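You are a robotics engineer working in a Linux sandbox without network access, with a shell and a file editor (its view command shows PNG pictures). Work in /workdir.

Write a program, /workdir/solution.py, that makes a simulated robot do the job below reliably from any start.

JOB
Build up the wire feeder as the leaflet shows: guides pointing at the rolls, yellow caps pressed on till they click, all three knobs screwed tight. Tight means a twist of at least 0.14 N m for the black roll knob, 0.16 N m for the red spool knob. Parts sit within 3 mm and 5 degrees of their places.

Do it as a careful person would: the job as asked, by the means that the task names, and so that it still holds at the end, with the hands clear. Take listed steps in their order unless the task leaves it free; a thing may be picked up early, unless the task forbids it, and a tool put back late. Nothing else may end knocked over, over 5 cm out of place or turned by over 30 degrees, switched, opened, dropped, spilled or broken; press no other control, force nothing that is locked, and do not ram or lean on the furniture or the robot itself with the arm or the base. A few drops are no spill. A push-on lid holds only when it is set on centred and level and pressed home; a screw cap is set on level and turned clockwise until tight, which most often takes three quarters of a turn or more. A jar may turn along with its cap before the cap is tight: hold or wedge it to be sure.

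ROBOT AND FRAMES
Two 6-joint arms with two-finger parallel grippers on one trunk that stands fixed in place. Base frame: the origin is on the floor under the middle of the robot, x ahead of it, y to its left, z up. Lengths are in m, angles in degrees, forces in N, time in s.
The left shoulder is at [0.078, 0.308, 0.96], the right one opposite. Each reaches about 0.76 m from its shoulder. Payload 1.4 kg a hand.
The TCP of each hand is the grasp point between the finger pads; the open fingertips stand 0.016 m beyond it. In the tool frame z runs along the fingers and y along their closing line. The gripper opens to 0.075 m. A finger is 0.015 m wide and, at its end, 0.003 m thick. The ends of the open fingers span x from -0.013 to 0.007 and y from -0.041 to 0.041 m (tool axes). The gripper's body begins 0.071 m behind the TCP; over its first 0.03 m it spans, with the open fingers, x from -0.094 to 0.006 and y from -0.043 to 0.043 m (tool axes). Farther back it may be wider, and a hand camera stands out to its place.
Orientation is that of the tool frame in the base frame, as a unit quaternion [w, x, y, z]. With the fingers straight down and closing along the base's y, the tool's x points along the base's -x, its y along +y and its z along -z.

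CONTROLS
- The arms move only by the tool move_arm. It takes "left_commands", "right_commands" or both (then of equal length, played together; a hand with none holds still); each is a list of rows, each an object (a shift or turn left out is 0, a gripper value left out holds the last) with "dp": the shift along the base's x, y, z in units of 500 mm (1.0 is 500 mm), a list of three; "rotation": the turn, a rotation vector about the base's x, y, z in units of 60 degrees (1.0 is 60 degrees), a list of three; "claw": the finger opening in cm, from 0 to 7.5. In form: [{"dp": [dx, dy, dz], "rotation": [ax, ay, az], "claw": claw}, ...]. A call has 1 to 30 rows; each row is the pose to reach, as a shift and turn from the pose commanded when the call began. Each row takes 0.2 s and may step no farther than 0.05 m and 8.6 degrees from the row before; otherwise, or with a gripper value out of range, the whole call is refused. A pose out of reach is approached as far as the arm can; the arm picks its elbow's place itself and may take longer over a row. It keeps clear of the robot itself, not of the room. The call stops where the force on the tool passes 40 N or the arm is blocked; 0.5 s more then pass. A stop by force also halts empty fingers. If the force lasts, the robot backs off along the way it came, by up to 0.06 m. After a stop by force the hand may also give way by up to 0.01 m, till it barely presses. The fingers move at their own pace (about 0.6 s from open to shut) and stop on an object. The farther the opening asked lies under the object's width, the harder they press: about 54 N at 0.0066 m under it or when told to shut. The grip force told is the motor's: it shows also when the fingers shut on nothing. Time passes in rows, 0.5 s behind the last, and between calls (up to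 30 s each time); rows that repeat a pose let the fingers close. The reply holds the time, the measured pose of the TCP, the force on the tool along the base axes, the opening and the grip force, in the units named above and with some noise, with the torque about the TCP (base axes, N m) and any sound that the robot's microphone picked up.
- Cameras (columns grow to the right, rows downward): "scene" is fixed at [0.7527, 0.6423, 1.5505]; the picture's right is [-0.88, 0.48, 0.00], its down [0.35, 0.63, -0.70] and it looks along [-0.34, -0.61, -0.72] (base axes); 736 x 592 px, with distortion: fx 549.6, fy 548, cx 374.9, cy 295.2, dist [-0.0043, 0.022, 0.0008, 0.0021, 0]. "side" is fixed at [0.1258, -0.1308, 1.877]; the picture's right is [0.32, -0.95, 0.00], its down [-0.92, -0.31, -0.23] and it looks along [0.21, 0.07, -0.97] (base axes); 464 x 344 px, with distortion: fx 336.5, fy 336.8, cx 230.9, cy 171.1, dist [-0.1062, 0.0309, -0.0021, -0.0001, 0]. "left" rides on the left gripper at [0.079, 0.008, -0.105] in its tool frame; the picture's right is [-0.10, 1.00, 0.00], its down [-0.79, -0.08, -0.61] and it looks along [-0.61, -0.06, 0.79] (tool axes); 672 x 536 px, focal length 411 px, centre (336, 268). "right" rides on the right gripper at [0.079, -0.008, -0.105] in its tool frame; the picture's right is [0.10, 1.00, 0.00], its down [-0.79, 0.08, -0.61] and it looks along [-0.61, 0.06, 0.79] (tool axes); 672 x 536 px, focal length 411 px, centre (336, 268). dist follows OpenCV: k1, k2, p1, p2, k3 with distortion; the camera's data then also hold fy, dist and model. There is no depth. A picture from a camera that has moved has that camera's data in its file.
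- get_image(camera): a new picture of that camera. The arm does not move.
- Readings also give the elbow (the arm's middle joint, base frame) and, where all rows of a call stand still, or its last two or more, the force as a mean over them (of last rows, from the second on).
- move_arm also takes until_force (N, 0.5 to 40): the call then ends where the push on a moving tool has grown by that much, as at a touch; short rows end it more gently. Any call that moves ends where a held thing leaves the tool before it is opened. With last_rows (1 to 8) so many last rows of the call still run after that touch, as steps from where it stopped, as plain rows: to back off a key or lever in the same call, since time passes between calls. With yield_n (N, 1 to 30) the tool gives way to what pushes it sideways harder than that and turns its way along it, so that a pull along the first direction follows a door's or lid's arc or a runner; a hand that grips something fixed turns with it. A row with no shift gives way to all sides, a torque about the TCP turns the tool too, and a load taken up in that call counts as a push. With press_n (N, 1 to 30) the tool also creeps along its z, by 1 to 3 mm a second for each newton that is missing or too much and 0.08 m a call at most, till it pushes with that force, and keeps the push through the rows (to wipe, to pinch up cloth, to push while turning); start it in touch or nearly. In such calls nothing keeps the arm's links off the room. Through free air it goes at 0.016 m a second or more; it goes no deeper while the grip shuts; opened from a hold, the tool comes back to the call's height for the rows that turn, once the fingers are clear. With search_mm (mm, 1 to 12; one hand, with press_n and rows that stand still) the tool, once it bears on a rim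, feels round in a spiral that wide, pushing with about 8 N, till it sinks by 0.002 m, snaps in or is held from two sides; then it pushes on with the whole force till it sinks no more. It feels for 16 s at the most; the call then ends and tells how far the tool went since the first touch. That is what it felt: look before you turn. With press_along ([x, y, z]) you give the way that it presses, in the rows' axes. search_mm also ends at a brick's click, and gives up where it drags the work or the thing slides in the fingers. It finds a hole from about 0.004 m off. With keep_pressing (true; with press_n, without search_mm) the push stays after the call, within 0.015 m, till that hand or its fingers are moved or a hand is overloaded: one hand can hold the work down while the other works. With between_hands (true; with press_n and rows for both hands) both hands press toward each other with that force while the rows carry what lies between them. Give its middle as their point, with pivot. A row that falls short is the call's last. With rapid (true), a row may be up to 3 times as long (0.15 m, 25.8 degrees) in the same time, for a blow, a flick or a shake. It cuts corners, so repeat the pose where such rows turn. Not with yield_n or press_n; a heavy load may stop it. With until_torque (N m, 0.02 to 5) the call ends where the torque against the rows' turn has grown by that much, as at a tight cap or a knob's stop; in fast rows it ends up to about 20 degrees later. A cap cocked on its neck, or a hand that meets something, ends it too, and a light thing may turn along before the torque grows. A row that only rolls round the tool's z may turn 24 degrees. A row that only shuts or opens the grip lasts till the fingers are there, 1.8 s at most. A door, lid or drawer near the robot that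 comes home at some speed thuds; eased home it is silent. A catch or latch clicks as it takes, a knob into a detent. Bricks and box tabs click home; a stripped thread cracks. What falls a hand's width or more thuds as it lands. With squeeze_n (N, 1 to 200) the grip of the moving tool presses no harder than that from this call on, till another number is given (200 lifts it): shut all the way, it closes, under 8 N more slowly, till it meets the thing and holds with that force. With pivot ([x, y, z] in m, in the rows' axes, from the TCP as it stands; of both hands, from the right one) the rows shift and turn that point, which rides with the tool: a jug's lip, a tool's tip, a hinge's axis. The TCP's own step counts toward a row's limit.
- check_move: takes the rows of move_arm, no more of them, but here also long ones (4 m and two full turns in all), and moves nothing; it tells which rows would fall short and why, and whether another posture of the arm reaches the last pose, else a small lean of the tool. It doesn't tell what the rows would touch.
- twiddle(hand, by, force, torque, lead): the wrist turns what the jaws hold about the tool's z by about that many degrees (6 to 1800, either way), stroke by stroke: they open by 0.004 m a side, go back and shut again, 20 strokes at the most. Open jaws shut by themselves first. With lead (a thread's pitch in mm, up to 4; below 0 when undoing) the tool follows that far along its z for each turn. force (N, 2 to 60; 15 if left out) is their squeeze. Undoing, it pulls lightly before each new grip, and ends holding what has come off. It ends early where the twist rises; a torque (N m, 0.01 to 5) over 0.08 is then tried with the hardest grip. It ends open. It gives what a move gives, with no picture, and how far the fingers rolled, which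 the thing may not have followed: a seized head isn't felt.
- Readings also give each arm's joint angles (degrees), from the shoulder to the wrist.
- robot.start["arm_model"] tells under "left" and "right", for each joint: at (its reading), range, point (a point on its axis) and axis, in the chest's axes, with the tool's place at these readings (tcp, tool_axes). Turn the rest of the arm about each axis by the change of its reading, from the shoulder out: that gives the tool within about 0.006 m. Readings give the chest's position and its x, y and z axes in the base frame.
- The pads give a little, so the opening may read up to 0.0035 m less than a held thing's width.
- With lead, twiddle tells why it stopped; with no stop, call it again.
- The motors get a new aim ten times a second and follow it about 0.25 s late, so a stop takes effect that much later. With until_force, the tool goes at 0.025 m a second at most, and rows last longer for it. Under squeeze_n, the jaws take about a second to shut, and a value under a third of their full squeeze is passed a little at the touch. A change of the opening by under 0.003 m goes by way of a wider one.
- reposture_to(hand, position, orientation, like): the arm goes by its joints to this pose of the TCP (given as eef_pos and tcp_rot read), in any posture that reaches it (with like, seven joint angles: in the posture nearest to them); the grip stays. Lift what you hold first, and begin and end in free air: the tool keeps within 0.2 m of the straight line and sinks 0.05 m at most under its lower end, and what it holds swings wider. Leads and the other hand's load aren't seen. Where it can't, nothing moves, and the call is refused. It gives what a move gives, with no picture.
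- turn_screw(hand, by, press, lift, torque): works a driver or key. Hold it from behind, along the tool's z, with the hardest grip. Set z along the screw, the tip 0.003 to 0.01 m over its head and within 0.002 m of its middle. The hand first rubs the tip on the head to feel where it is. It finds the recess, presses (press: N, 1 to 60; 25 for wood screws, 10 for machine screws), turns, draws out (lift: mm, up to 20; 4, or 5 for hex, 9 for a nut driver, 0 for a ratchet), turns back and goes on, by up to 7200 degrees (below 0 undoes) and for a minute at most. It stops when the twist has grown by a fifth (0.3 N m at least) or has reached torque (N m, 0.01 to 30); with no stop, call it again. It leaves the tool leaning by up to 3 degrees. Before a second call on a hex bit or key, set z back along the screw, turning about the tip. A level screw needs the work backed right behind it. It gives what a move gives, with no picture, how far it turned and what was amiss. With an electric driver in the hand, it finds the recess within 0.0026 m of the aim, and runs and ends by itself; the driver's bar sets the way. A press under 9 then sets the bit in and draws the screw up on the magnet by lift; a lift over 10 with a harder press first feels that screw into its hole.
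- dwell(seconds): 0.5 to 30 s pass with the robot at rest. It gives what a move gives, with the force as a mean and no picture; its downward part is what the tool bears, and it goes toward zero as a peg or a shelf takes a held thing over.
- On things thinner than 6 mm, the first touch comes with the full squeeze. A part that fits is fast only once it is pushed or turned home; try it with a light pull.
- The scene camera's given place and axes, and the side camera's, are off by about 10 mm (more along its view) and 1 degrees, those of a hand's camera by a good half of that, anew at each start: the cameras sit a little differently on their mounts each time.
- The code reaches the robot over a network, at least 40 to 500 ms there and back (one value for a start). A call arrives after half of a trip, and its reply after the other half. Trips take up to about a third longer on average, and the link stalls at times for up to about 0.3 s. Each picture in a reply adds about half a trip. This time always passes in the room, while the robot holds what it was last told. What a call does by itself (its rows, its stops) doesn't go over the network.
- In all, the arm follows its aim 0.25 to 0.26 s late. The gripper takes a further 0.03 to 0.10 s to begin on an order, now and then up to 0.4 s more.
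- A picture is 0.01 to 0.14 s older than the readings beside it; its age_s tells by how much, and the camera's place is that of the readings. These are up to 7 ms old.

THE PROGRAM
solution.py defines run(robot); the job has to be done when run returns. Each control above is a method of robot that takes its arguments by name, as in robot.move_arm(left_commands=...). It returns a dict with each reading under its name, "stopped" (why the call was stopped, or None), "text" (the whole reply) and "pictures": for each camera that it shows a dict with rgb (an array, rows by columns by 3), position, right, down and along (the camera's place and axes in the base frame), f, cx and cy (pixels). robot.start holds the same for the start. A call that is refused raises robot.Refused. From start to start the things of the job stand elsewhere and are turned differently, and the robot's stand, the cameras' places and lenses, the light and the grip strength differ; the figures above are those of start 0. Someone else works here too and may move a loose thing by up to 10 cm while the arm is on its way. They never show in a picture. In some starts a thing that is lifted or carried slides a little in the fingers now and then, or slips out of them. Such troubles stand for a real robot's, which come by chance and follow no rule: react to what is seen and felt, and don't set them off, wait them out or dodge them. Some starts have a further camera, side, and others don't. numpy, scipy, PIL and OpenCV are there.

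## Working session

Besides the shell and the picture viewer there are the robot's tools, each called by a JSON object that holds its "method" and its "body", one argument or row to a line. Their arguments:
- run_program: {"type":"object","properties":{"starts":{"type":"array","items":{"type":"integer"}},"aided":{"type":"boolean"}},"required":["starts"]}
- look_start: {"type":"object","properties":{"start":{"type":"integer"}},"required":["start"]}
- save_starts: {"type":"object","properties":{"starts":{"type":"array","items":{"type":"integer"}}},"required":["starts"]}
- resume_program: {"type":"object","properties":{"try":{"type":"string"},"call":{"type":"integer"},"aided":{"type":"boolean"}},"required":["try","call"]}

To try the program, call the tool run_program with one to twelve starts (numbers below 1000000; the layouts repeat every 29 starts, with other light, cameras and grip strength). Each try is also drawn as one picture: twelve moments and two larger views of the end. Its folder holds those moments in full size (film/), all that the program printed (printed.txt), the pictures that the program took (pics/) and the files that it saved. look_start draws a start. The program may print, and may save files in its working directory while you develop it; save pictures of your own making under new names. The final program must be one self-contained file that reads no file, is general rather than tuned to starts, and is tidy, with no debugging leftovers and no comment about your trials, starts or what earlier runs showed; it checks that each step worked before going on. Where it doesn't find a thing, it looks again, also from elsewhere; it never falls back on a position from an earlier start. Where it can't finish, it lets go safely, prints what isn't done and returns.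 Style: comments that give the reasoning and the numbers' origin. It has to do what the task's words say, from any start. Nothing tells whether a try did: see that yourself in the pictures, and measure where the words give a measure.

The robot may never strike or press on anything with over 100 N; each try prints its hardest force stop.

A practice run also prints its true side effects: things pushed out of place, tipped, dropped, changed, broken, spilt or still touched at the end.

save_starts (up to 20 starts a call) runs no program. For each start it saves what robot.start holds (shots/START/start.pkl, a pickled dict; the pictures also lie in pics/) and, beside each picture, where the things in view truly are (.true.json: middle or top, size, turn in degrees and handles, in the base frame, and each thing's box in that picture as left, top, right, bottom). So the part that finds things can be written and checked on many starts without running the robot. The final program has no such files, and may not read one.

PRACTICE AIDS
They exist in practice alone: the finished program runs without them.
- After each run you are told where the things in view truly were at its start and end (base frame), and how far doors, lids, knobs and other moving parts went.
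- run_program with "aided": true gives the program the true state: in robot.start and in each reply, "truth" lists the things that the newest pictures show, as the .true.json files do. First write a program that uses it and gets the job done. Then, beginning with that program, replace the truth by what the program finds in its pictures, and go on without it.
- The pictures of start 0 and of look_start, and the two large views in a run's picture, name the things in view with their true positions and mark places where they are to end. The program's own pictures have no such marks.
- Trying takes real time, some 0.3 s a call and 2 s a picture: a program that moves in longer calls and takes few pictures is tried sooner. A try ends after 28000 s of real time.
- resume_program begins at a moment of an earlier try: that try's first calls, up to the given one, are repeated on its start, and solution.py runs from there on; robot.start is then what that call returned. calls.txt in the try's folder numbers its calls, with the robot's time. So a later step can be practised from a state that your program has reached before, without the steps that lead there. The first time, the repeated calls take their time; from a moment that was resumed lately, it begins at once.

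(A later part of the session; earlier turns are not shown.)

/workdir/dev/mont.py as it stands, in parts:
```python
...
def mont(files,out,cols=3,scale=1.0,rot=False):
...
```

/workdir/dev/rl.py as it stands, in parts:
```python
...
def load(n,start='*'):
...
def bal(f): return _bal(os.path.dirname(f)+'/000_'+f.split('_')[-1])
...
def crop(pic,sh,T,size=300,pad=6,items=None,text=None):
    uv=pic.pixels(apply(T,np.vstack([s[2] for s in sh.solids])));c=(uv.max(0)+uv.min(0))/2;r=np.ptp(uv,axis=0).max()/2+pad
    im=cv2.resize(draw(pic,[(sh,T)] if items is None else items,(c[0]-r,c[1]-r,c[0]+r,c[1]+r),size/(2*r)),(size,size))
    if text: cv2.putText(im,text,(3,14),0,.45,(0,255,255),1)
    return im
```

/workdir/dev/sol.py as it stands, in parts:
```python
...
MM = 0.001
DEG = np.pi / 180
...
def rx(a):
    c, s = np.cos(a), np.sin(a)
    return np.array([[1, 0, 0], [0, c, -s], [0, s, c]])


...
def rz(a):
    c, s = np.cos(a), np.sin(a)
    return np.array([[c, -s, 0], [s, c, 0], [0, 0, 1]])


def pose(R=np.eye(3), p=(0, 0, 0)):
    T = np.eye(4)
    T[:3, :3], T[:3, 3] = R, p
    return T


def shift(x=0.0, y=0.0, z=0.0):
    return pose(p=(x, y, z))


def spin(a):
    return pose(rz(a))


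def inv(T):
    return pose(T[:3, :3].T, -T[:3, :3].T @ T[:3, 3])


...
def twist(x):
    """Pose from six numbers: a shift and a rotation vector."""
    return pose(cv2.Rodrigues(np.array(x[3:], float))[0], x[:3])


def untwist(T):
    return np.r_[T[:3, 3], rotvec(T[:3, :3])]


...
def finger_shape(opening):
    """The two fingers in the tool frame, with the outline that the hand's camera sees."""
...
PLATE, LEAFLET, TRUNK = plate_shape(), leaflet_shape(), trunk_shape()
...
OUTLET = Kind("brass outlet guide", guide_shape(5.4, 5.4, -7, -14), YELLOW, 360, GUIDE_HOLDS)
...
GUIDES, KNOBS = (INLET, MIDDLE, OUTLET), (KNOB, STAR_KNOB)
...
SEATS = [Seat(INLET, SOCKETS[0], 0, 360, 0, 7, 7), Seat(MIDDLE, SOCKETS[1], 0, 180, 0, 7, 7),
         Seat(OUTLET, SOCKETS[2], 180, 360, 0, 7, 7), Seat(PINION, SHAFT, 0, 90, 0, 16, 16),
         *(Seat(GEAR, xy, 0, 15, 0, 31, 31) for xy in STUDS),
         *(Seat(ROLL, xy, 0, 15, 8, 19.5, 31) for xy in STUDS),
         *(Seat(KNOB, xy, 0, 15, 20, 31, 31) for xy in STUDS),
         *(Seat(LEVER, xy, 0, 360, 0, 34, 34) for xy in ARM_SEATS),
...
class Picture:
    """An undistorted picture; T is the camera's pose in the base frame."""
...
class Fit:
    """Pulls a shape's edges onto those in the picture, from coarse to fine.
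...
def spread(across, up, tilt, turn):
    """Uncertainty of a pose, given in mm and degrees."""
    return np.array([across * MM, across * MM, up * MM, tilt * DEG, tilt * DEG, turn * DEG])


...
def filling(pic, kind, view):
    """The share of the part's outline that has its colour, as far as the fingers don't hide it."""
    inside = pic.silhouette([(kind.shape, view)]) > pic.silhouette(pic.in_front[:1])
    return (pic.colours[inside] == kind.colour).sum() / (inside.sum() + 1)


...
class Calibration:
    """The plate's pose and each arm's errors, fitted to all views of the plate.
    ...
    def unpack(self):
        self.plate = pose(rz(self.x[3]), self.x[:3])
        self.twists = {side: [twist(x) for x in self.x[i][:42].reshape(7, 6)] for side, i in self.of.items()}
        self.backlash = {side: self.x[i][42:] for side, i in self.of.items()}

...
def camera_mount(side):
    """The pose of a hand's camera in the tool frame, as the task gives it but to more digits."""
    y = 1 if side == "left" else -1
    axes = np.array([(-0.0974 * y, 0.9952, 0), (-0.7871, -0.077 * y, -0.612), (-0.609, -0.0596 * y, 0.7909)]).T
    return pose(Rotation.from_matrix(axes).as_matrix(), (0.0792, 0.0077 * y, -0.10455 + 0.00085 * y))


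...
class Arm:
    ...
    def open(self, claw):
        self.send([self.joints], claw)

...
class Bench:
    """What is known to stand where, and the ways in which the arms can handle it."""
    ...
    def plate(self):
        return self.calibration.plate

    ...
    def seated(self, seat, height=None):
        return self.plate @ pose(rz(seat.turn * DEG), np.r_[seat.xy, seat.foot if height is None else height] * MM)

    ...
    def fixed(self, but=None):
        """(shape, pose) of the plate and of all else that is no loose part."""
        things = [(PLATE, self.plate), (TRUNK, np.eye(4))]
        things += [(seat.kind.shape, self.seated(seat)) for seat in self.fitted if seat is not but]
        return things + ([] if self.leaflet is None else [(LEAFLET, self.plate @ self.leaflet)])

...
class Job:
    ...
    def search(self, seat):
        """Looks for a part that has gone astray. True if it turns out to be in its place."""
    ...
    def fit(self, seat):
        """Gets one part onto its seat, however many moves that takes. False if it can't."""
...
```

View /workdir/v/p.png

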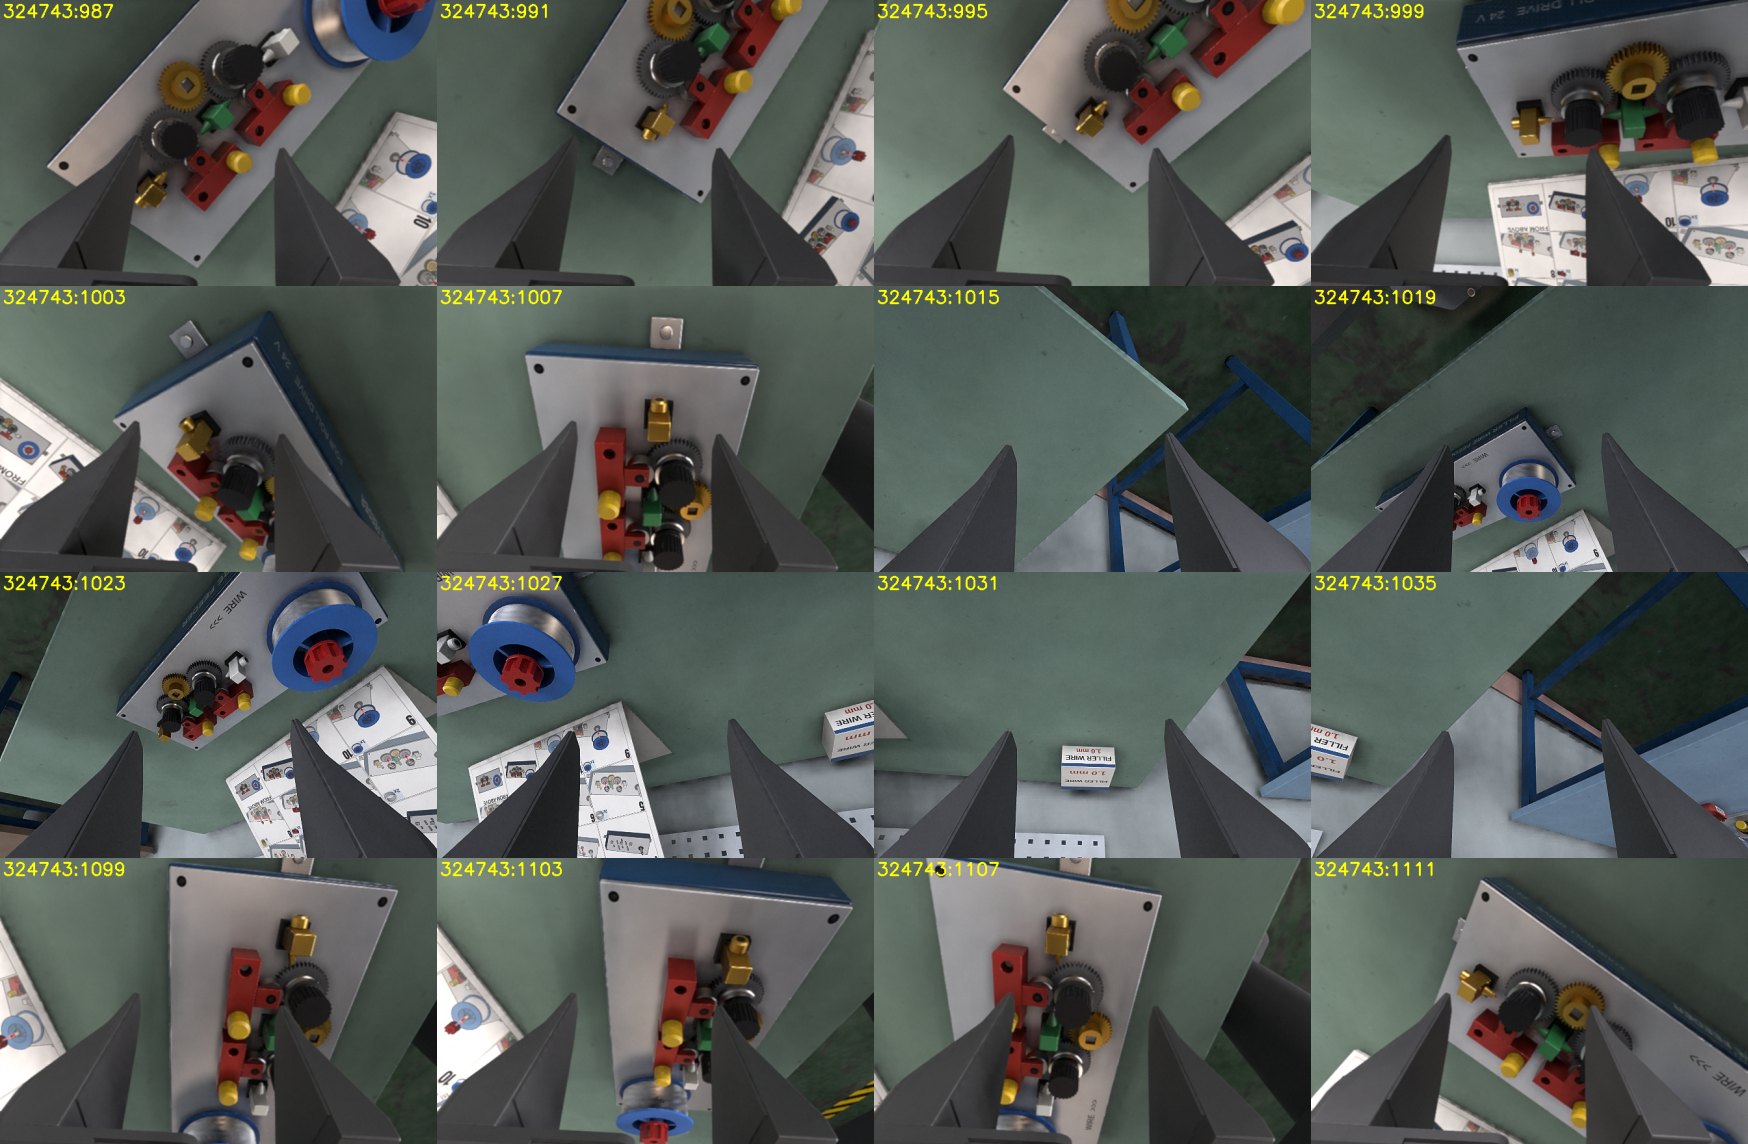

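```bash
cd /workdir/dev; cat > t6.py <<'E'
from rl import *
import json,sys
def rawpic(f):
    d=json.load(open(f[:-4]+'.json'));d['rgb']=cv2.imread(f)[:,:,::-1];return Picture(d,bal(f))
def seatfits(pic,b,seat):
    kind=seat.kind;pic.in_front[1:]=[(s,inv(pic.T)@T) for s,T in b.fixed(seat)[1:]];home=inv(pic.T)@b.seated(seat)
    poses=[shift(z=z*MM)@spin(t*DEG) for z in np.arange(0,seat.mouth-seat.foot+2,2.5) for t in range(0,kind.period,min(seat.any_turn,180))]
    if kind in GUIDES: poses+=[pose(rz(a)@rx(13*DEG)@rz(-a),(0,0,5*MM))@shift(z=-3*MM) for a in np.arange(4)*np.pi/2]
    fits=[Fit(pic,kind.shape,home@T,spread(.4,2,.7,5)) for T in poses];return home,fits
if __name__=='__main__':
  c=Calibration();c.x[:4]=.45,-.05,.782,-np.pi/2;c.unpack();b=Bench(c);b.fitted=list(SEATS);ims=[]
  for n in (987,991,995,999,1003,1007,1099,1103,1111):
    f=glob.glob(f'/workdir/runs/029_start324743/pics/{n}_*.png')[0];pic=rawpic(f);pic.in_front=[(finger_shape(.075),inv(camera_mount('right')))]
    g=inv(pic.T)@b.plate;best=None
    for a in itertools.product((-4,-2,0,2,4),repeat=2):
        v=twist([0,0,0,a[0]*DEG,a[1]*DEG,0])@g;fit=Fit(pic,PLATE,v,spread(15,15,4,4),(12,8,5,3,1.5,.8))
        if not best or fit.score>best.score:best=fit
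    pic.T=b.plate@inv(best.view);print(n,f'plate {best.score:.2f}')
    for seat in SEATS[:3]:
        home,fits=seatfits(pic,b,seat);fit=max(fits,key=lambda f:f.score)
        print('   ',seat.kind.name,f'home {fits[0].score:.2f} best {fit.score:.2f} n{fit.count} fill {filling(pic,seat.kind,fit.view):.2f}',untwist(inv(home)@fit.view)*U)
    ims.append(crop(pic,OUTLET.shape,fit.view,text=str(n)))
  from mont import mont;mont(ims,'/workdir/v/p.png',5,1)
E
python t6.py; python - <<'E'
import glob,re,collections,numpy as np
d=collections.defaultdict(list)
for f in glob.glob('/workdir/runs/02[57]_*/out.txt'):
    for l in open(f):
        m=re.search(r' on seat (.*?) ([\d.]+) (\d+)',l)
        if m:d[m.group(1)].append(float(m.group(2)))
for k,v in d.items():print('  ',k,len(v),np.sort(v)[:14],np.median(v))
E
```

```text
987 plate 0.29
    white inlet guide home 0.14 best 0.25 n233 fill 1.00 [ -0.08   0.41   4.56 -14.22  -1.32 -10.92]
    green middle guide home 0.36 best 0.37 n250 fill 0.29 [ 0.1   1.5   6.76 -1.47 -0.05  0.74]
    brass outlet guide home 0.48 best 0.69 n80 fill 0.65 [  0.45  -0.89  -0.64   0.67  -2.02 172.1 ]
991 plate 0.38
    white inlet guide home 0.00 best 0.00 n0 fill 0.00 [0. 0. 0. 0. 0. 0.]
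    green middle guide home 0.13 best 0.19 n241 fill 0.17 [ 0.11 -0.64  6.16  1.33  0.06 -5.48]
    brass outlet guide home 0.33 best 0.40 n204 fill 0.37 [  0.13  -0.9    4.51   0.17  -2.79 177.66]
995 plate 0.32
    white inlet guide home 0.00 best 0.00 n0 fill 0.00 [0. 0. 0. 0. 0. 0.]
    green middle guide home 0.17 best 0.42 n230 fill 0.61 [-0.31 -0.5  -1.71  0.88 11.42  4.65]
    brass outlet guide home 0.20 best 0.24 n243 fill 0.63 [  2.62   0.1   -3.94   0.05 -12.19   3.57]
999 plate 0.32
    white inlet guide home 0.20 best 0.44 n122 fill 1.00 [  0.49  -0.52   0.89   1.92 -12.71 -12.15]
    green middle guide home 0.47 best 0.48 n223 fill 0.74 [-1.45 -0.25  1.4   0.02 -0.44  4.55]
    brass outlet guide home 0.59 best 0.59 n252 fill 0.81 [ 1.56 -0.2   1.76 -0.13  2.2   0.35]
1003 plate 0.40
    white inlet guide home 0.00 best 0.06 n17 fill 0.99 [  0.03  -0.66   1.99 -13.06   0.06   0.14]
    green middle guide home 0.66 best 0.66 n89 fill 0.49 [ 0.8   0.81 -2.26 -0.88  0.19 -0.35]
    brass outlet guide home 0.52 best 0.54 n252 fill 0.84 [ 0.34 -0.26 -1.84 -0.    0.04  1.23]
1007 plate 0.27
    white inlet guide home 0.38 best 0.40 n236 fill 1.00 [ 0.   -0.17  5.97 -0.04  0.16  8.93]
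    green middle guide home 0.23 best 0.24 n242 fill 0.00 [-0.07  0.32  4.03 -0.6  -0.09 -6.52]
    brass outlet guide home 0.11 best 0.12 n248 fill 0.00 [  -0.03    0.02    7.13   -0.24    1.13 -167.54]
1099 plate 0.38
    white inlet guide home 0.28 best 0.33 n221 fill 0.84 [  -0.11    0.29    9.63    0.17    0.23 -166.49]
    green middle guide home 0.23 best 0.31 n234 fill 0.06 [ 0.17 -0.01  5.45 -0.32  0.26 -0.56]
    brass outlet guide home 0.22 best 0.35 n239 fill 0.22 [ -0.56   0.92   3.32  -2.62  12.88 -11.57]
1103 plate 0.38
    white inlet guide home 0.72 best 0.72 n175 fill 0.88 [ 0.    0.25 -0.07 -0.16  0.35 -1.06]
    green middle guide home 0.57 best 0.57 n185 fill 0.45 [ 0.07  0.52 -0.17 -0.19  0.36 -0.31]
    brass outlet guide home 0.65 best 0.65 n222 fill 0.88 [-0.1   0.18  0.06  0.66  0.74  2.6 ]
1111 plate 0.37
    white inlet guide home 0.00 best 0.00 n0 fill 0.00 [0. 0. 0. 0. 0. 0.]
    green middle guide home 0.31 best 0.37 n248 fill 0.28 [-0.3  -0.05  7.45  0.05  0.86  5.75]
    brass outlet guide home 0.23 best 0.33 n244 fill 0.18 [-0.53  0.14 -1.13 -0.61 12.37 -6.62]
   white inlet guide 136 [0.52 0.58 0.59 0.6  0.6  0.62 0.63 0.63 0.63 0.63 0.65 0.66 0.66 0.66] 0.75
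   green middle guide 125 [0.6  0.61 0.61 0.63 0.64 0.64 0.64 0.64 0.64 0.64 0.65 0.66 0.66 0.66] 0.74
   brass outlet guide 135 [0.   0.23 0.25 0.49 0.58 0.59 0.59 0.59 0.6  0.6  0.6  0.61 0.61 0.61] 0.7
   brass pinion 26 [0.53 0.56 0.66 0.67 0.68 0.68 0.69 0.69 0.69 0.7  0.7  0.7  0.7  0.7 ] 0.7
   grey drive gear 68 [0.53 0.53 0.53 0.54 0.55 0.55 0.55 0.56 0.56 0.56 0.56 0.57 0.57 0.57] 0.6
   steel feed roll 48 [0.61 0.66 0.7  0.72 0.73 0.73 0.74 0.75 0.75 0.75 0.75 0.77 0.77 0.78] 0.82
   black roll knob 98 [0.5  0.56 0.56 0.57 0.59 0.59 0.6  0.6  0.6  0.61 0.61 0.61 0.61 0.61] 0.7
   red pressure arm 49 [0.57 0.61 0.67 0.68 0.7  0.75 0.77 0.8  0.81 0.81 0.81 0.81 0.83 0.84] 0.86
   yellow pivot cap 48 [0.76 0.78 0.79 0.81 0.82 0.84 0.85 0.85 0.86 0.86 0.86 0.86 0.87 0.87] 0.89
   blue wire spool 24 [0.81 0.82 0.83 0.83 0.83 0.85 0.85 0.86 0.87 0.87 0.87 0.87 0.88 0.88] 0.875
   red spool knob 49 [0.15 0.74 0.75 0.76 0.79 0.79 0.8  0.8  0.8  0.8  0.81 0.81 0.81 0.82] 0.83
```

View /workdir/v/p.png

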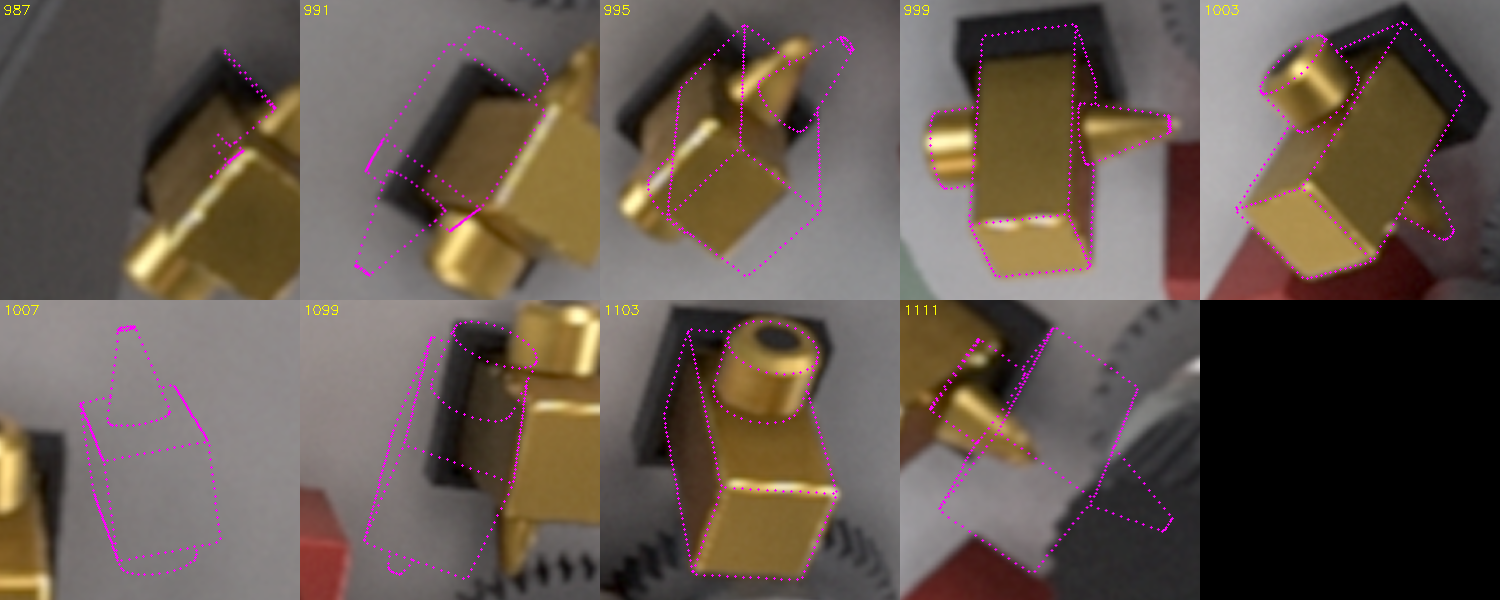

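```bash
cd /workdir; md5sum solution.py; wc -l src/*; cat src/p7_job.py
```

```text
440cb369b0df61f0f7b451bd5a1d507b  solution.py
    14 src/p0_head.py
   153 src/p1_geometry.py
   107 src/p2_shapes.py
   161 src/p3_models.py
   345 src/p4_vision.py
   351 src/p5_arm.py
   306 src/p6_plan.py
   733 src/p7_job.py
  2170 total


# -------------------------------------------------------------------------- job

TURNING_GAP = 13 * MM       # how much wider than a knob the fingers open to go back round it
TURNING_STEP = 7            # degrees a row
THREAD_TURNS = 6            # 7.5 mm of M8 thread on the studs, 9 mm of M10 on the spindle
STIFF = 0.19                # N m as read: a knob that runs free shows up to 0.14, one at its end 0.2 or more
TIGHT = 0.36                # N m as read: the job's 0.14 or 0.16, plus that 0.14 of joint friction, plus margin


class Job:
    def __init__(self, robot):
        self.robot, self.calibration = robot, Calibration()
        self.arms = [Arm(robot, side, self.calibration) for side in SIDES]
        self.workers = []       # the arms that could be calibrated
        self.bench = Bench(self.calibration)
        self.random = self.bench.random
        self.last_seen = None       # where the part that is being fitted was last known to be

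    # ---- moving

    def travel(self, arm, goal, claw=None):
        """Takes the arm to a posture by a clear way, with the other arm out of it."""
        for other in self.arms:
            if other is not arm and goal is not arm.parked:
                self.park(other)
        # Fast moves stray from their path, so they begin and end well above anything near.
        points, end = moving_points(arm, max(arm.opening, claw or 0)), arm.tool_at(goal)
        rise, drop = (self.bench.headroom(points, T) for T in (arm.tool, end))
        if rise:
            arm.go(shift(z=rise) @ arm.tool, 10 * MM)
        for _ in range(2):
            arm.restate(arm.command)
            self.check_grip(arm)
            arrived = arm.hurry(self.bench.route(arm, arm.towards(shift(z=drop) @ end) if drop else goal, points), claw)
            self.check_grip(arm)
            if arrived:
                break
        else:
            raise Setback("the arm was stopped on its way")
        arm.restate(arm.command)
        if drop:
            arm.go(end, 8 * MM, dwell=2)

    def park(self, arm):
        if np.abs(arm.q - arm.parked).max() > 5 * DEG:
            self.travel(arm, arm.parked, OPEN)

    @staticmethod
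    def settle(arm, T, tolerance, any_height=False):
        """Trims the hand onto T, and tells how far off it stays."""
        for tries in range(4):
            aim = arm.tool_at(arm.towards(shift(z=arm.tool[2, 3] - T[2, 3]) @ T)) if any_height else T
            off, turned = norm(untwist(inv(aim) @ arm.tool).reshape(2, 3))
            trace("settle", untwist(inv(aim) @ arm.tool) * U, any_height)
            if tries == 3 or (off < tolerance and turned < 3 * DEG):
                return off
            if off < 7 * MM and turned < 3 * DEG:
                arm.nudge(aim)
            else:
                arm.go(aim)

    def reach_down(self, arm, T):
        """Lowers the open fingers round a part."""
        self.settle(arm, T, 2.5 * MM, any_height=True)
        above = arm.tool
        arm.go(T)
        if self.settle(arm, T, 2.5 * MM) > 6 * MM:
            arm.go(above)
            raise Setback("the fingers do not get round the part")

    # ---- looking

    @staticmethod
    def sweep(arm, turn=0.0):
        """Postures, high and close to the shoulder, from which the camera covers the table ahead."""
        under, near, far = (20, 10, -5, 0, 0), (0, 5, -10, 0, 0), (15, -5, -32, 0, 0)
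        stops = (35, near), (-35, near), (-50, far), (-20, far), (10, far), (40, far), (25, under), (-35, under)
        return [np.r_[np.clip(swing + turn * arm.outwards, -50, 100) * arm.outwards, rest] * DEG
                for swing, rest in stops]

    def find_feeder(self):
        """Finds the plate and the leaflet roughly, from the fixed cameras or else from the hands'."""
        def pictures():
            for camera in sorted(set(self.robot.start["pictures"]) - set(SIDES)):
                yield Picture(self.robot.get_image(camera=camera)["pictures"][camera])
            for arm in self.arms:
                for q in self.sweep(arm):
                    self.travel(arm, q)
                    yield arm.look()

        found = False
        for pic in pictures():
            fit = find_plate(pic, 0.78)     # a workbench's usual height, plus the plate
            if fit is None or fit.score < 0.6:
                continue
            T, found = pic.T @ fit.view, True
            self.calibration.x[:4] = *T[:3, 3], yaw_of(T)
            self.calibration.unpack()
            pic.T = self.bench.plate @ inv(fit.view)
            leaflet = find_leaflet(pic, self.bench.plate)
            trace("plate", fit.score, T[:3, 3], "leaflet", leaflet.score, leaflet.count)
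            if leaflet.score > 0.8 and leaflet.count > 80:
                self.bench.leaflet = inv(fit.view) @ leaflet.view
                break
        return found

    def calibrate(self, arm):
        """Looks at the plate from six postures that differ as much as the arm allows."""
        plate = self.bench.plate
        target, postures = apply(plate, (0.02, 0, 0)), []
        for distances in ((0.26, 0.34), (0.42, 0.5)):
            if len(postures) < 12:
                postures += [q for q, T in arm.viewpoints(target, distances)
                             if T[2, 3] > target[2] + 0.11 and apply(inv(plate), T[:3, 3])[1] < 0]
        chosen = [arm.q]
        for _ in range(min(6, len(postures))):
            chosen.append(max(postures, key=lambda q: norm((np.array(chosen) - q) * (1, 1, 1, 1, 1, 0.6)).min()))
        views = []
        for q in sorted(chosen[1:], key=lambda q: q[5]):
            self.travel(arm, q)
            pic = arm.look()
            if arm.sight_plate(pic):
                views.append((pic, inv(self.bench.plate) @ pic.T))
        for pic, camera in views:
            pic.T = self.bench.plate @ camera
            self.take_stock(pic)
        trace("calibrated", arm.side, len(views), self.calibration.x[:4] * U[:4])
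        return len(views) >= 3

    def take_stock(self, pic, lost=None, expected=None):
        """Brings the list of loose parts up to date. A `lost` kind is also sought tipped over."""
        bench = self.bench
        plate, *others = [(shape, inv(pic.T) @ T) for shape, T in bench.fixed()]
        hand = pic.in_front[:1]

        def on_table(place):
            return min(norm((place - base)[:2]) for base in BASE.values()) < 0.85 and not bench.over_plate(place)

        pic.in_front = hand + others + [plate]
        seen = spot_parts(pic, KINDS, bench.table, on_table)
        if lost:
            seen += spot_parts(pic, [lost], bench.table, on_table, tipped=True)
        if expected:
            lies_on_plate = bench.over_plate(expected.middle)
            behind_plate = PLATE.hides(inv(plate[1])[:3, 3], apply(inv(bench.plate), [expected.T[:3, 3]]), 0)[0]
            pic.in_front = hand + ([plate] if behind_plate and not lies_on_plate else [])
            # From afar, the spool's spokes can be mistaken.
            turns = range(0, SPOOL.period if expected.kind is SPOOL else 1, 10)
            poses = [expected.T @ spin(turn * DEG) for turn in turns]
            tracked = sight(pic, expected.kind, poses, 8 * MM, GREY if lies_on_plate else TABLE)
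            if not any(part.score > 0.5 and upright(part.T) and norm(part.middle - tracked.middle) < 0.01
                       for part in seen):
                trace("tracked", tracked.score)
                seen.append(tracked)
            pic.in_front = hand + others + [plate]
        hidden = pic.silhouette(pic.in_front)

        def gone(part):
            whole = pic.silhouette([(part.kind.shape, inv(pic.T) @ part.T)])
            shown = whole > hidden
            return (pic.inside(pic.pixels(apply(inv(pic.T), part.middle)), 20)
                    and shown.sum() > max(150, whole.sum() / 2) and (pic.colours[shown] == TABLE).mean() > 0.9)

        bench.loose = [part for part in bench.loose if not gone(part)]
        for part in sorted((part for part in seen if part.score > 0.5), key=likelihood):
            # Two parts can't share a place: the nearer, or else the clearer, view of it counts. Upright is likelier.
            same = [old for old in bench.loose
                    if norm(old.middle - part.middle) < max(old.kind.radius, part.kind.radius) + 5 * MM]
            for old in same:
                if old.kind is part.kind and (old.confirmed or old not in seen):
                    old.confirmed = part.confirmed = True
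            if all(part.range < max(old.range + 0.03, 0.25) for old in same):
                bench.loose = [old for old in bench.loose if old not in same] + [part]
                trace("seen", part)
            if part.score > 0.7 and part.confirmed:
                bench.table_top.append(part.T[:3, 3])
        return [part for part in seen if part in bench.loose]

    def survey(self, arm):
        """Pictures of the arm's side of the table, which lies square to the plate; no two surveys are alike."""
        for q in self.sweep(arm, wrap(yaw_of(self.bench.plate) + np.pi / 2) / DEG + self.random.uniform(-8, 8)):
            self.travel(arm, q, OPEN)
            yield arm, arm.look()

    def views_of(self, target, count, arms=None):
        """Pictures of a place, from close by and steeply above as far as can be, each from another side."""
        def cost(arm, q, eye, hindrances):
            return (norm(eye - target) + norm((eye - target)[:2]) / 2 + 0.2 * hindrances + 0.05 * norm(q - arm.q)
                    + sum(max(0, 0.15 - norm(eye - other)) for other in used) + 0.05 * self.random.random())

        views, used = [], []
        for arm in arms or self.workers:
            for q, T in arm.viewpoints(target, (0.22, 0.3, 0.4)):
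                if self.bench.hand_room(arm, T, OPEN) > 0.029:
                    eye = (T @ arm.mount)[:3, 3]
                    views.append((arm, q, eye, self.bench.in_the_way(eye, target)))
        for _ in range(count if views else 0):
            arm, q, eye, _ = min(views, key=lambda view: cost(*view))
            used.append(eye)
            self.travel(arm, q, OPEN)
            yield arm, arm.look()

    def on_seat(self, arm, pic, seat):
        """The part that this picture shows on its seat or stuck above it, if any."""
        kind = seat.kind
        self.align(arm, pic)
        pic.in_front[1:] = [(shape, inv(pic.T) @ T) for shape, T in self.bench.fixed(seat)[1:]]
        home = inv(pic.T) @ self.bench.seated(seat)
        poses = [shift(z=z * MM) @ spin(turn * DEG) for z in np.arange(0, seat.mouth - seat.foot + 2, 2.5)
                 for turn in range(0, kind.period, min(seat.any_turn, 180))]
        if kind in GUIDES:      # one that is knocked wedges in its socket at 13 degrees
            poses += [pose(rz(a) @ rx(13 * DEG) @ rz(-a), (0, 0, 5 * MM)) @ shift(z=-3 * MM)
                      for a in np.arange(4) * np.pi / 2]
        fit = max((Fit(pic, kind.shape, home @ T, spread(0.4, 2, 0.7, 5)) for T in poses), key=lambda fit: fit.score)
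        score = fit.score * min(1, filling(pic, kind, fit.view) / 0.6)
        trace("on seat", kind.name, score, fit.count, untwist(inv(home) @ fit.view) * U)
        # The edges of an empty seat alone can score a little over a half.
        return Sighting(score, kind, pic.T @ fit.view, norm(fit.view[:3, 3])) if score > 0.57 else None

    def is_placed(self, part, seat):
        """Whether a part sits as the job asks. A knob need only stand on its thread; a cap must have clicked."""
        if part is None or seat.kind in KNOBS:
            return part is not None
        miss = inv(self.bench.seated(seat)) @ part.T
        turned = seat.any_turn >= 180 and abs(wrap(yaw_of(miss), seat.any_turn * DEG)) > 10 * DEG
        fast = seat.kind is not CAP or self.clicked()
        return miss[2, 3] < 2.5 * MM and tilt_of(miss) < 5 * DEG and not turned and fast

    def clicked(self):
        return any("snap" in sound or "click" in sound for arm in self.arms for sound in arm.sounds)

    def search(self, seat):
        """Looks for a part that has gone astray. True if it turns out to be in its place."""
        bench, kind = self.bench, seat.kind
        place = apply(bench.seated(seat), kind.middle)
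        for arm, pic in self.views_of(place, 3 if norm((place - self.last_seen)[:2]) < 0.02 else 0):
            part = self.on_seat(arm, pic, seat)
            if self.is_placed(part, seat):
                bench.loose = [other for other in bench.loose if norm((other.middle - place)[:2]) > 0.01]
                return True
            self.take_stock(pic, kind)
            if part:
                bench.loose = [other for other in bench.loose if norm(other.middle - part.middle) > 0.02] + [part]
        views = itertools.chain(self.views_of(np.r_[self.last_seen[:2], bench.table + 0.02], 2),
                                *map(self.survey, self.workers))
        while bench.short_of(kind) and (view := next(views, None)):
            self.take_stock(view[1], kind)
        # These views also show what the plate hides from the surveys.
        quarters = apply(bench.plate, list(itertools.product((-0.1, 0.1), (0.04, -0.04), [0])))
        views, fallen = itertools.chain(*(self.views_of(quarter, 2) for quarter in quarters)), []
        while bench.short_of(kind) and all(part.score < 0.65 for part in fallen) and (view := next(views, None)):
            self.align(*view)
            self.take_stock(view[1], kind)
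            fallen += self.fallen_on_plate(view[1], kind)
        if fallen and bench.short_of(kind):
            bench.loose.append(max(fallen, key=likelihood))
        return False

    def fallen_on_plate(self, pic, kind):
        """Seeks a part on the plate. A grey one doesn't stand out there, so its edges are tried all over."""
        bench, parts = self.bench, []
        pic.in_front[1:] = [(shape, inv(pic.T) @ T) for shape, T in bench.fixed()[1:]]
        places = apply(bench.plate, [(x * MM, y * MM, 0) for x in range(-150, 151, 30) for y in range(-60, 61, 30)])
        for tipped in (False, True):
            if kind.colour == GREY:
                parts += [sight(pic, kind, resting(kind, place, tipped), 17 * MM, GREY) for place in places
                          if pic.inside(pic.pixels(apply(inv(pic.T), place)))]
            else:
                parts += spot_parts(pic, [kind], bench.plate[2, 3], bench.over_plate, tipped)
        trace("on plate", *(np.r_[part.score * 100, part.middle / MM, tilt_of(part.T) / DEG].round() for part in parts if part.score > 0.55))
        return [part for part in parts if part.score > 0.55 and bench.part_room(part, shift(z=4 * MM) @ part.T) > -MM]

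    def inspect_guides(self):
        """The guides stand loose in their sockets: one that is seen knocked askew has to be fitted again."""
< truncated lines 288-450 >
...ol)
        self.bench.forget(part)
        self.take_stock(arm.look())

    # ---- fitting

    def line_up(self, arm, seat, goal):
        """Brings the part over its seat and pecks till it drops into the mouth."""
        def peck(aim, stray=(0, 0)):
            nonlocal lead
            heading, place = yaw_of(arm.part if seat.any_turn < 90 else goal), aim + (*stray, 0)
            arm.peck(pose(rz(heading), place + lead * outwards))
            self.check_grip(arm)
            if depth(aim) < 1.5 * MM:       # a heavy part falls short each time, so half the shortfall is made up
                lead = np.clip(lead + (place - arm.part[:3, 3]) @ outwards / 2, -MM, 4 * MM)
            trace("peck", arm, shift(*aim) @ spin(heading), np.array(stray) / MM)

        def depth(aim):
            miss = aim - arm.part[:3, 3]
            return miss[2] if norm(miss[:2]) < 6 * MM else 0

        mouth = goal[:3, 3] + (0, 0, (seat.mouth - seat.foot) * MM)
        lead, outwards = 0.0, rz(arm.bearing(mouth))[:, 0]
        for attempt, trust in enumerate((1, 0.3, 0.7)):     # how far touch counts against sight
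            self.hover(arm, seat, goal)
            sightline, rests = unit((arm.part - arm.tool @ arm.mount)[:3, 3]), []
            ahead = unit(sightline[:2])
            aside = np.array([-ahead[1], ahead[0]])
            # The camera judges distance worst. So unless the first peck clearly goes in, the part is rested on the
            # rim beside the mouth: there its height is known, and that fixes its place along the line of sight.
            for stray in (0, 3.2, 3.2, 3.2):
                peck(mouth, stray * MM * aside)
                if depth(mouth) > 3.5 * MM:
                    return
                rests.append(arm.joints)
                if stray and (arm.part[:2, 3] - mouth[:2]) @ aside > 2.3 * MM:
                    break
            self.check_load(arm)
            if seat.kind in KNOBS and depth(mouth) > 1.7 * MM:      # a knob only drops by 3 mm, onto its thread
                return
            rim = arm.part[2, 3] - mouth[2]
            aim = mouth + np.r_[trust * sightline[:2] * rim * sightline[2] / (sightline[2] ** 2 + 0.1), rim]
            lowest = min(((arm.tool_at(q) @ arm.held)[:3, 3] for q in rests), key=lambda place: place[2])
            if aim[2] - lowest[2] > 2.5 * MM:       # so that peck was in the mouth after all
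                aim[:2] = lowest[:2]
            trace("rim", rim / MM, (aim - mouth) / MM)
            for n in range(7):
                # The chamfers catch from about 1 mm off. After each miss the aim strays a little more.
                peck(aim, self.random.normal(0, n * (0.2 + 0.1 * attempt) * MM, 2) @ (ahead, 0.6 * aside))
                if 0.8 * MM < depth(aim) < 2.3 * MM:
                    arm.press(3, 1.3 * DEG)
                    trace("shake", arm, shift(*aim) @ spin(yaw_of(arm.part)))
                if depth(aim) > 2.3 * MM:
                    return
        raise Setback("the part does not find its seat")

    def hover(self, arm, seat, goal):
        """Holds the part upright just over the mouth, as checked by the hand's camera."""
        over = shift(z=(seat.top - seat.foot + 10) * MM) @ goal
        if norm((arm.part - over)[:2, 3]) > 15 * MM:
            self.travel(arm, arm.towards(over @ inv(arm.held)))
        else:
            arm.go(over @ inv(arm.held), dwell=2)
        for _ in range(3):
            self.check_grip(arm)
            self.check_load(arm)
            miss = untwist(inv(over) @ arm.part)
            trace("over", arm, over)
            if norm(miss[:2]) < 3.5 * MM and norm(miss[3:5]) < 1.3 * DEG:
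                break
            home = goal @ inv(arm.held)
            if (arm.nearest(home)[1] < -2 * MM or self.bench.hand_room(arm, home, arm.opening) < -3 * MM
                    or norm(miss[3:5]) > 25 * DEG):
                raise Setback("the part has shifted too far in the fingers")
            arm.go(over @ inv(arm.held), dwell=2)
        if seat.top > seat.mouth:
            arm.go(shift(z=(seat.mouth - seat.foot + 5) * MM) @ goal @ inv(arm.held), 3 * MM)

    def slide_home(self, arm, seat, goal):
        """Lowers a part that is in its mouth, and works it down where it sticks."""
        for n in range(8):
            if n % 2:
                arm.press(3, (1.2 + 0.15 * n) * DEG, (2 + 0.5 * n) * DEG)
            else:
                heading = yaw_of(arm.part if seat.any_turn < 90 else goal)
                arm.go(pose(rz(heading), goal[:3, 3] - (0, 0, 2 * MM)) @ inv(arm.held), 3 * MM, until_force=14)
            self.check_grip(arm)
            if n == 3:
                with contextlib.suppress(Setback):      # this low down, a fitted part may hide it from the camera
                    self.check_load(arm)
            trace("slide", arm, goal)
            miss = (arm.part - goal)[:3, 3]
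            if miss[2] < (1.5 + 0.5 * min(n, 3)) * MM and norm(miss[:2]) < 4 * MM:
                return
        raise Setback("the part sticks on its way down")

    def press_cap(self, arm):
        """Presses ever harder till the click is heard, and stays well under the 40 N at which a move is stopped."""
        for force in (8, 13, 18, 22):
            arm.press(force)
            trace("cap", force)
            if self.clicked():
                return
        raise Setback("the cap does not click")

    def start_thread(self, arm):
        """Gives a knob its first part of a turn, so that it stays on when let go."""
        def clear(q):
            return q is not None and self.bench.hand_room(arm, arm.tool_at(q), arm.opening + 0.01) > 0

        arm.press(5)
        axis, T = shift(*arm.part[:3, 3]), arm.tool
        path = (arm.solve(axis @ spin(-a * DEG) @ inv(axis) @ T) for a in range(5, 61, 5))
        arm.follow([arm.joints, *itertools.takewhile(clear, path)], force=2)

    def turning_plan(self, seat):
        """The arm and the run of holds, in clockwise order, that turn a knob farthest in one stroke."""
        bench, best = self.bench, (-np.inf, None, None)
        # The rolled wrist falls behind its command within 20 mm of full reach or 20 degrees of the end of
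        # its pitch, so those postures are a last resort.
        grades = (22 * MM, np.array([5, 5, 5, 20, 5, 5]) * DEG, 0), (7 * MM, 5 * DEG, 20)
        for arm, pitch, (slack, margin, cost) in itertools.product(self.workers, range(10, 56, 5), grades):
            # A grip 10 mm above the seat suits the knob all the way down its 8 to 9 mm of thread.
            place = shift(*bench.seated(seat)[:3, 3])
            circle = [Hold(arm.bearing(place[:3, 3]) / DEG + turn, pitch, seat.kind.holds[0][1], 10)
                      for turn in range(98, -99, -TURNING_STEP)]
            for fine, run in itertools.groupby(circle, lambda hold: (
                    arm.solve(place @ hold.T, slack, margin) is not None
                    and bench.hand_room(arm, place @ hold.T, hold.width + TURNING_GAP) > 4 * MM)):
                run = list(run)
                if fine and len(run) > 3:
                    best = max(best, (len(run) - pitch / 4 - cost, arm, run), key=lambda plan: plan[0])
        if best[1] is None:
            raise Setback("no arm can turn the knob")
        return best[1:]

    def screw_down(self, seat):
        """Turns a knob clockwise, stroke by stroke, till it is tight."""
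        arm, run = self.turning_plan(seat)
        trace("turning", arm.side, len(run), run[0].pitch)
        place, opening = shift(*self.bench.seated(seat)[:3, 3]), run[0].width + TURNING_GAP
        knob = Sighting(1, seat.kind, self.bench.seated(seat, seat.mouth), 0)
        self.bench.loose.append(knob)
        try:
            self.travel(arm, arm.towards(shift(z=36 * MM) @ place @ run[0].T), opening)
        finally:
            self.bench.forget(knob)
        self.align(arm, arm.look())
        self.reach_down(arm, place @ run[0].T)
        path, turned, stiff = [arm.towards(place @ hold.T) for hold in run], 0.0, False
        margins = iter((0.12, 0.06))     # to be sure; but pads that sit badly slip before they read that much
        while not (stiff and self.tighten(arm, place, run[0], TIGHT + next(margins, 0))):
            # With 30 N the pads slip at 0.3 to 0.7 N m, which spares the thread at its end.
            arm.shut(30)
            if turned > 1.6 * THREAD_TURNS:
                raise Setback("the knob does not get tight")
            self.check_width(arm, run[0])
            # Slipping pads walk off the knob within a third of a turn, so the twist is read more often than that.
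            stiff = any(not arm.follow(paced(path[n:n + 8]), force=2 if turned < 0.5 else 0) or arm.torque > STIFF
                        for n in range(0, len(path) - 1, 7))
            steps = int(np.argmin(norm(path - arm.joints)))
            turned += max(steps, 3) * TURNING_STEP / 360
            trace("turned", seat, turned, stiff, arm.torque, arm.opening / MM, apply(inv(place) @ arm.tool, (0, 0, 9 * MM)) / MM)
            self.check_width(arm, run[0])
            arm.open(opening)
            arm.follow(paced([arm.joints, *path[steps::-1]]))
            arm.restate(arm.command)
            if self.settle(arm, place @ run[0].T, 4 * MM) > 8 * MM:
                raise Setback("the fingers do not get round the part")
        self.let_go(arm)
        knob = self.on_seat(arm, arm.look(), seat)
        if knob and knob.T[2, 3] > place[2, 3] + 4 * MM:
            raise Setback("the knob jams before it is down")

    def tighten(self, arm, place, hold, torque):
        """Twists on with the full grip, a degree at a time. True if the knob stands up to that torque."""
        arm.shut()
        self.check_width(arm, hold)
        T = arm.tool
        for lead in np.arange(3, 22) * DEG:     # a knob that has grown stiff has about 15 degrees to go
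            arm.follow([arm.towards(place @ spin(-lead) @ inv(place) @ T)], dwell=1)
            trace("tighten", lead / DEG, wrap(yaw_of(T) - yaw_of(arm.tool)) / DEG, arm.torque)
            if arm.torque > torque:
                return True
        return False

    def carry_out(self, move, seat):
        """Makes one move. True if the part is then seen in its place."""
        arm = move.arm
        trace("move", seat.kind.name, arm.side, move.cost, "HAN"[move.way], getattr(move.hold, "pitch", ""), getattr(move.hold, "width", 0) / MM, move.part.middle / MM, move.goal[:3, 3] / MM)
        if move.way == NEARER:
            self.rake(move)
            return False
        if not self.pick(arm, move.part, move.hold):
            return False
        if move.way == ASIDE:
            self.set_down(arm, move.goal)
            return False
        self.line_up(arm, seat, move.goal)
        if seat.kind in KNOBS:
            self.start_thread(arm)
        elif seat.kind is CAP:
            self.press_cap(arm)
        else:
            self.slide_home(arm, seat, move.goal)
        self.let_go(arm)
        return self.is_placed(self.on_seat(arm, arm.look(), seat), seat) or self.search(seat)

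    def back_off(self, arm, ways_home):
        """After a setback: puts what the hand still holds back on the table, and else just lets go."""
        if arm.load:
            with contextlib.suppress(Setback):
                self.check_grip(arm)
                self.lift(arm)
                hold = min(holds(arm.load), key=lambda hold: norm((hold.T @ arm.held - np.eye(4)).ravel()))
                take = Move(0, ASIDE, arm, Sighting(1, arm.load, arm.part, 0), hold, None)
                for move in sorted(self.bench.ways_aside([take], ways_home), key=lambda move: move.cost)[:1]:
                    return self.set_down(arm, move.goal)
        if arm.claw == 0:
            self.let_go(arm)

    def fit(self, seat):
        """Gets one part onto its seat, however many moves that takes. False if it can't."""
        ways_home = self.bench.ways_home(self.workers, seat)
        self.last_seen = apply(self.bench.plate, (0, -0.1, 0))
        placed, lost, tried, setbacks = False, False, [], 0
        for arm in self.arms:
            arm.sounds.clear()
        while ways_home and len(tried) < 24 and setbacks < 10:
            for arm in self.arms:
                arm.correction = np.eye(4)
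            try:
                if lost:
                    placed, lost = self.search(seat), False
                if not placed:
                    move = self.bench.plan(self.workers, seat.kind, ways_home, tried)
                    if move is None:
                        raise Setback("the part is not found within reach")
                    self.last_seen = move.part.middle
                    tried.append(move)
                    placed = self.carry_out(move, seat)
                if placed:
                    if seat.kind in KNOBS:
                        self.screw_down(seat)
                    trace("done", seat)
                    return True
            except Setback as setback:
                print(f"{seat.kind.name}: {setback}")
                for arm in self.workers:
                    self.back_off(arm, ways_home)
                lost, setbacks = True, setbacks + 1
        return False

    def get_ready(self):
        """Finds the feeder, calibrates the arms on it and takes stock of the parts."""
        for arm in self.arms:
            arm.learn_camera(Picture(self.robot.start["pictures"][arm.side]))
            arm.restate(arm.q)
            self.park(arm)
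        if not self.find_feeder():
            raise Setback("the feeder's plate is not found")
        for arm in self.arms:
            if self.calibrate(arm):
                self.workers.append(arm)
                for _, pic in self.survey(arm):
                    self.take_stock(pic)
        trace("stock", self.bench)

    def build(self):
        """Takes the steps in their order. Each builds on those before it, so the first that fails ends the job."""
        bench = self.bench
        for _ in range(len(SEATS) + 4):
            if not bench.missing or not self.fit(seat := bench.missing[0]):
                return
            bench.fitted.append(seat)
            last_of_its_kind = all(other.kind is not seat.kind for other in bench.missing)
            if last_of_its_kind and seat.kind in (ROLL, KNOB, CAP, STAR_KNOB):      # fitted close beside the guides
                with contextlib.suppress(Setback):
                    self.inspect_guides()

    def work(self):
        try:
            self.get_ready()
            self.build()
        except Setback as setback:
            print(setback)
        for arm in self.arms:
            with contextlib.suppress(Setback):
                self.park(arm)
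        missing = [seat.kind.name for seat in self.bench.missing]
        print("Not done: " + ", ".join(missing) if missing else "The wire feeder is built up.")


def run(robot):
    Job(robot).work()
```

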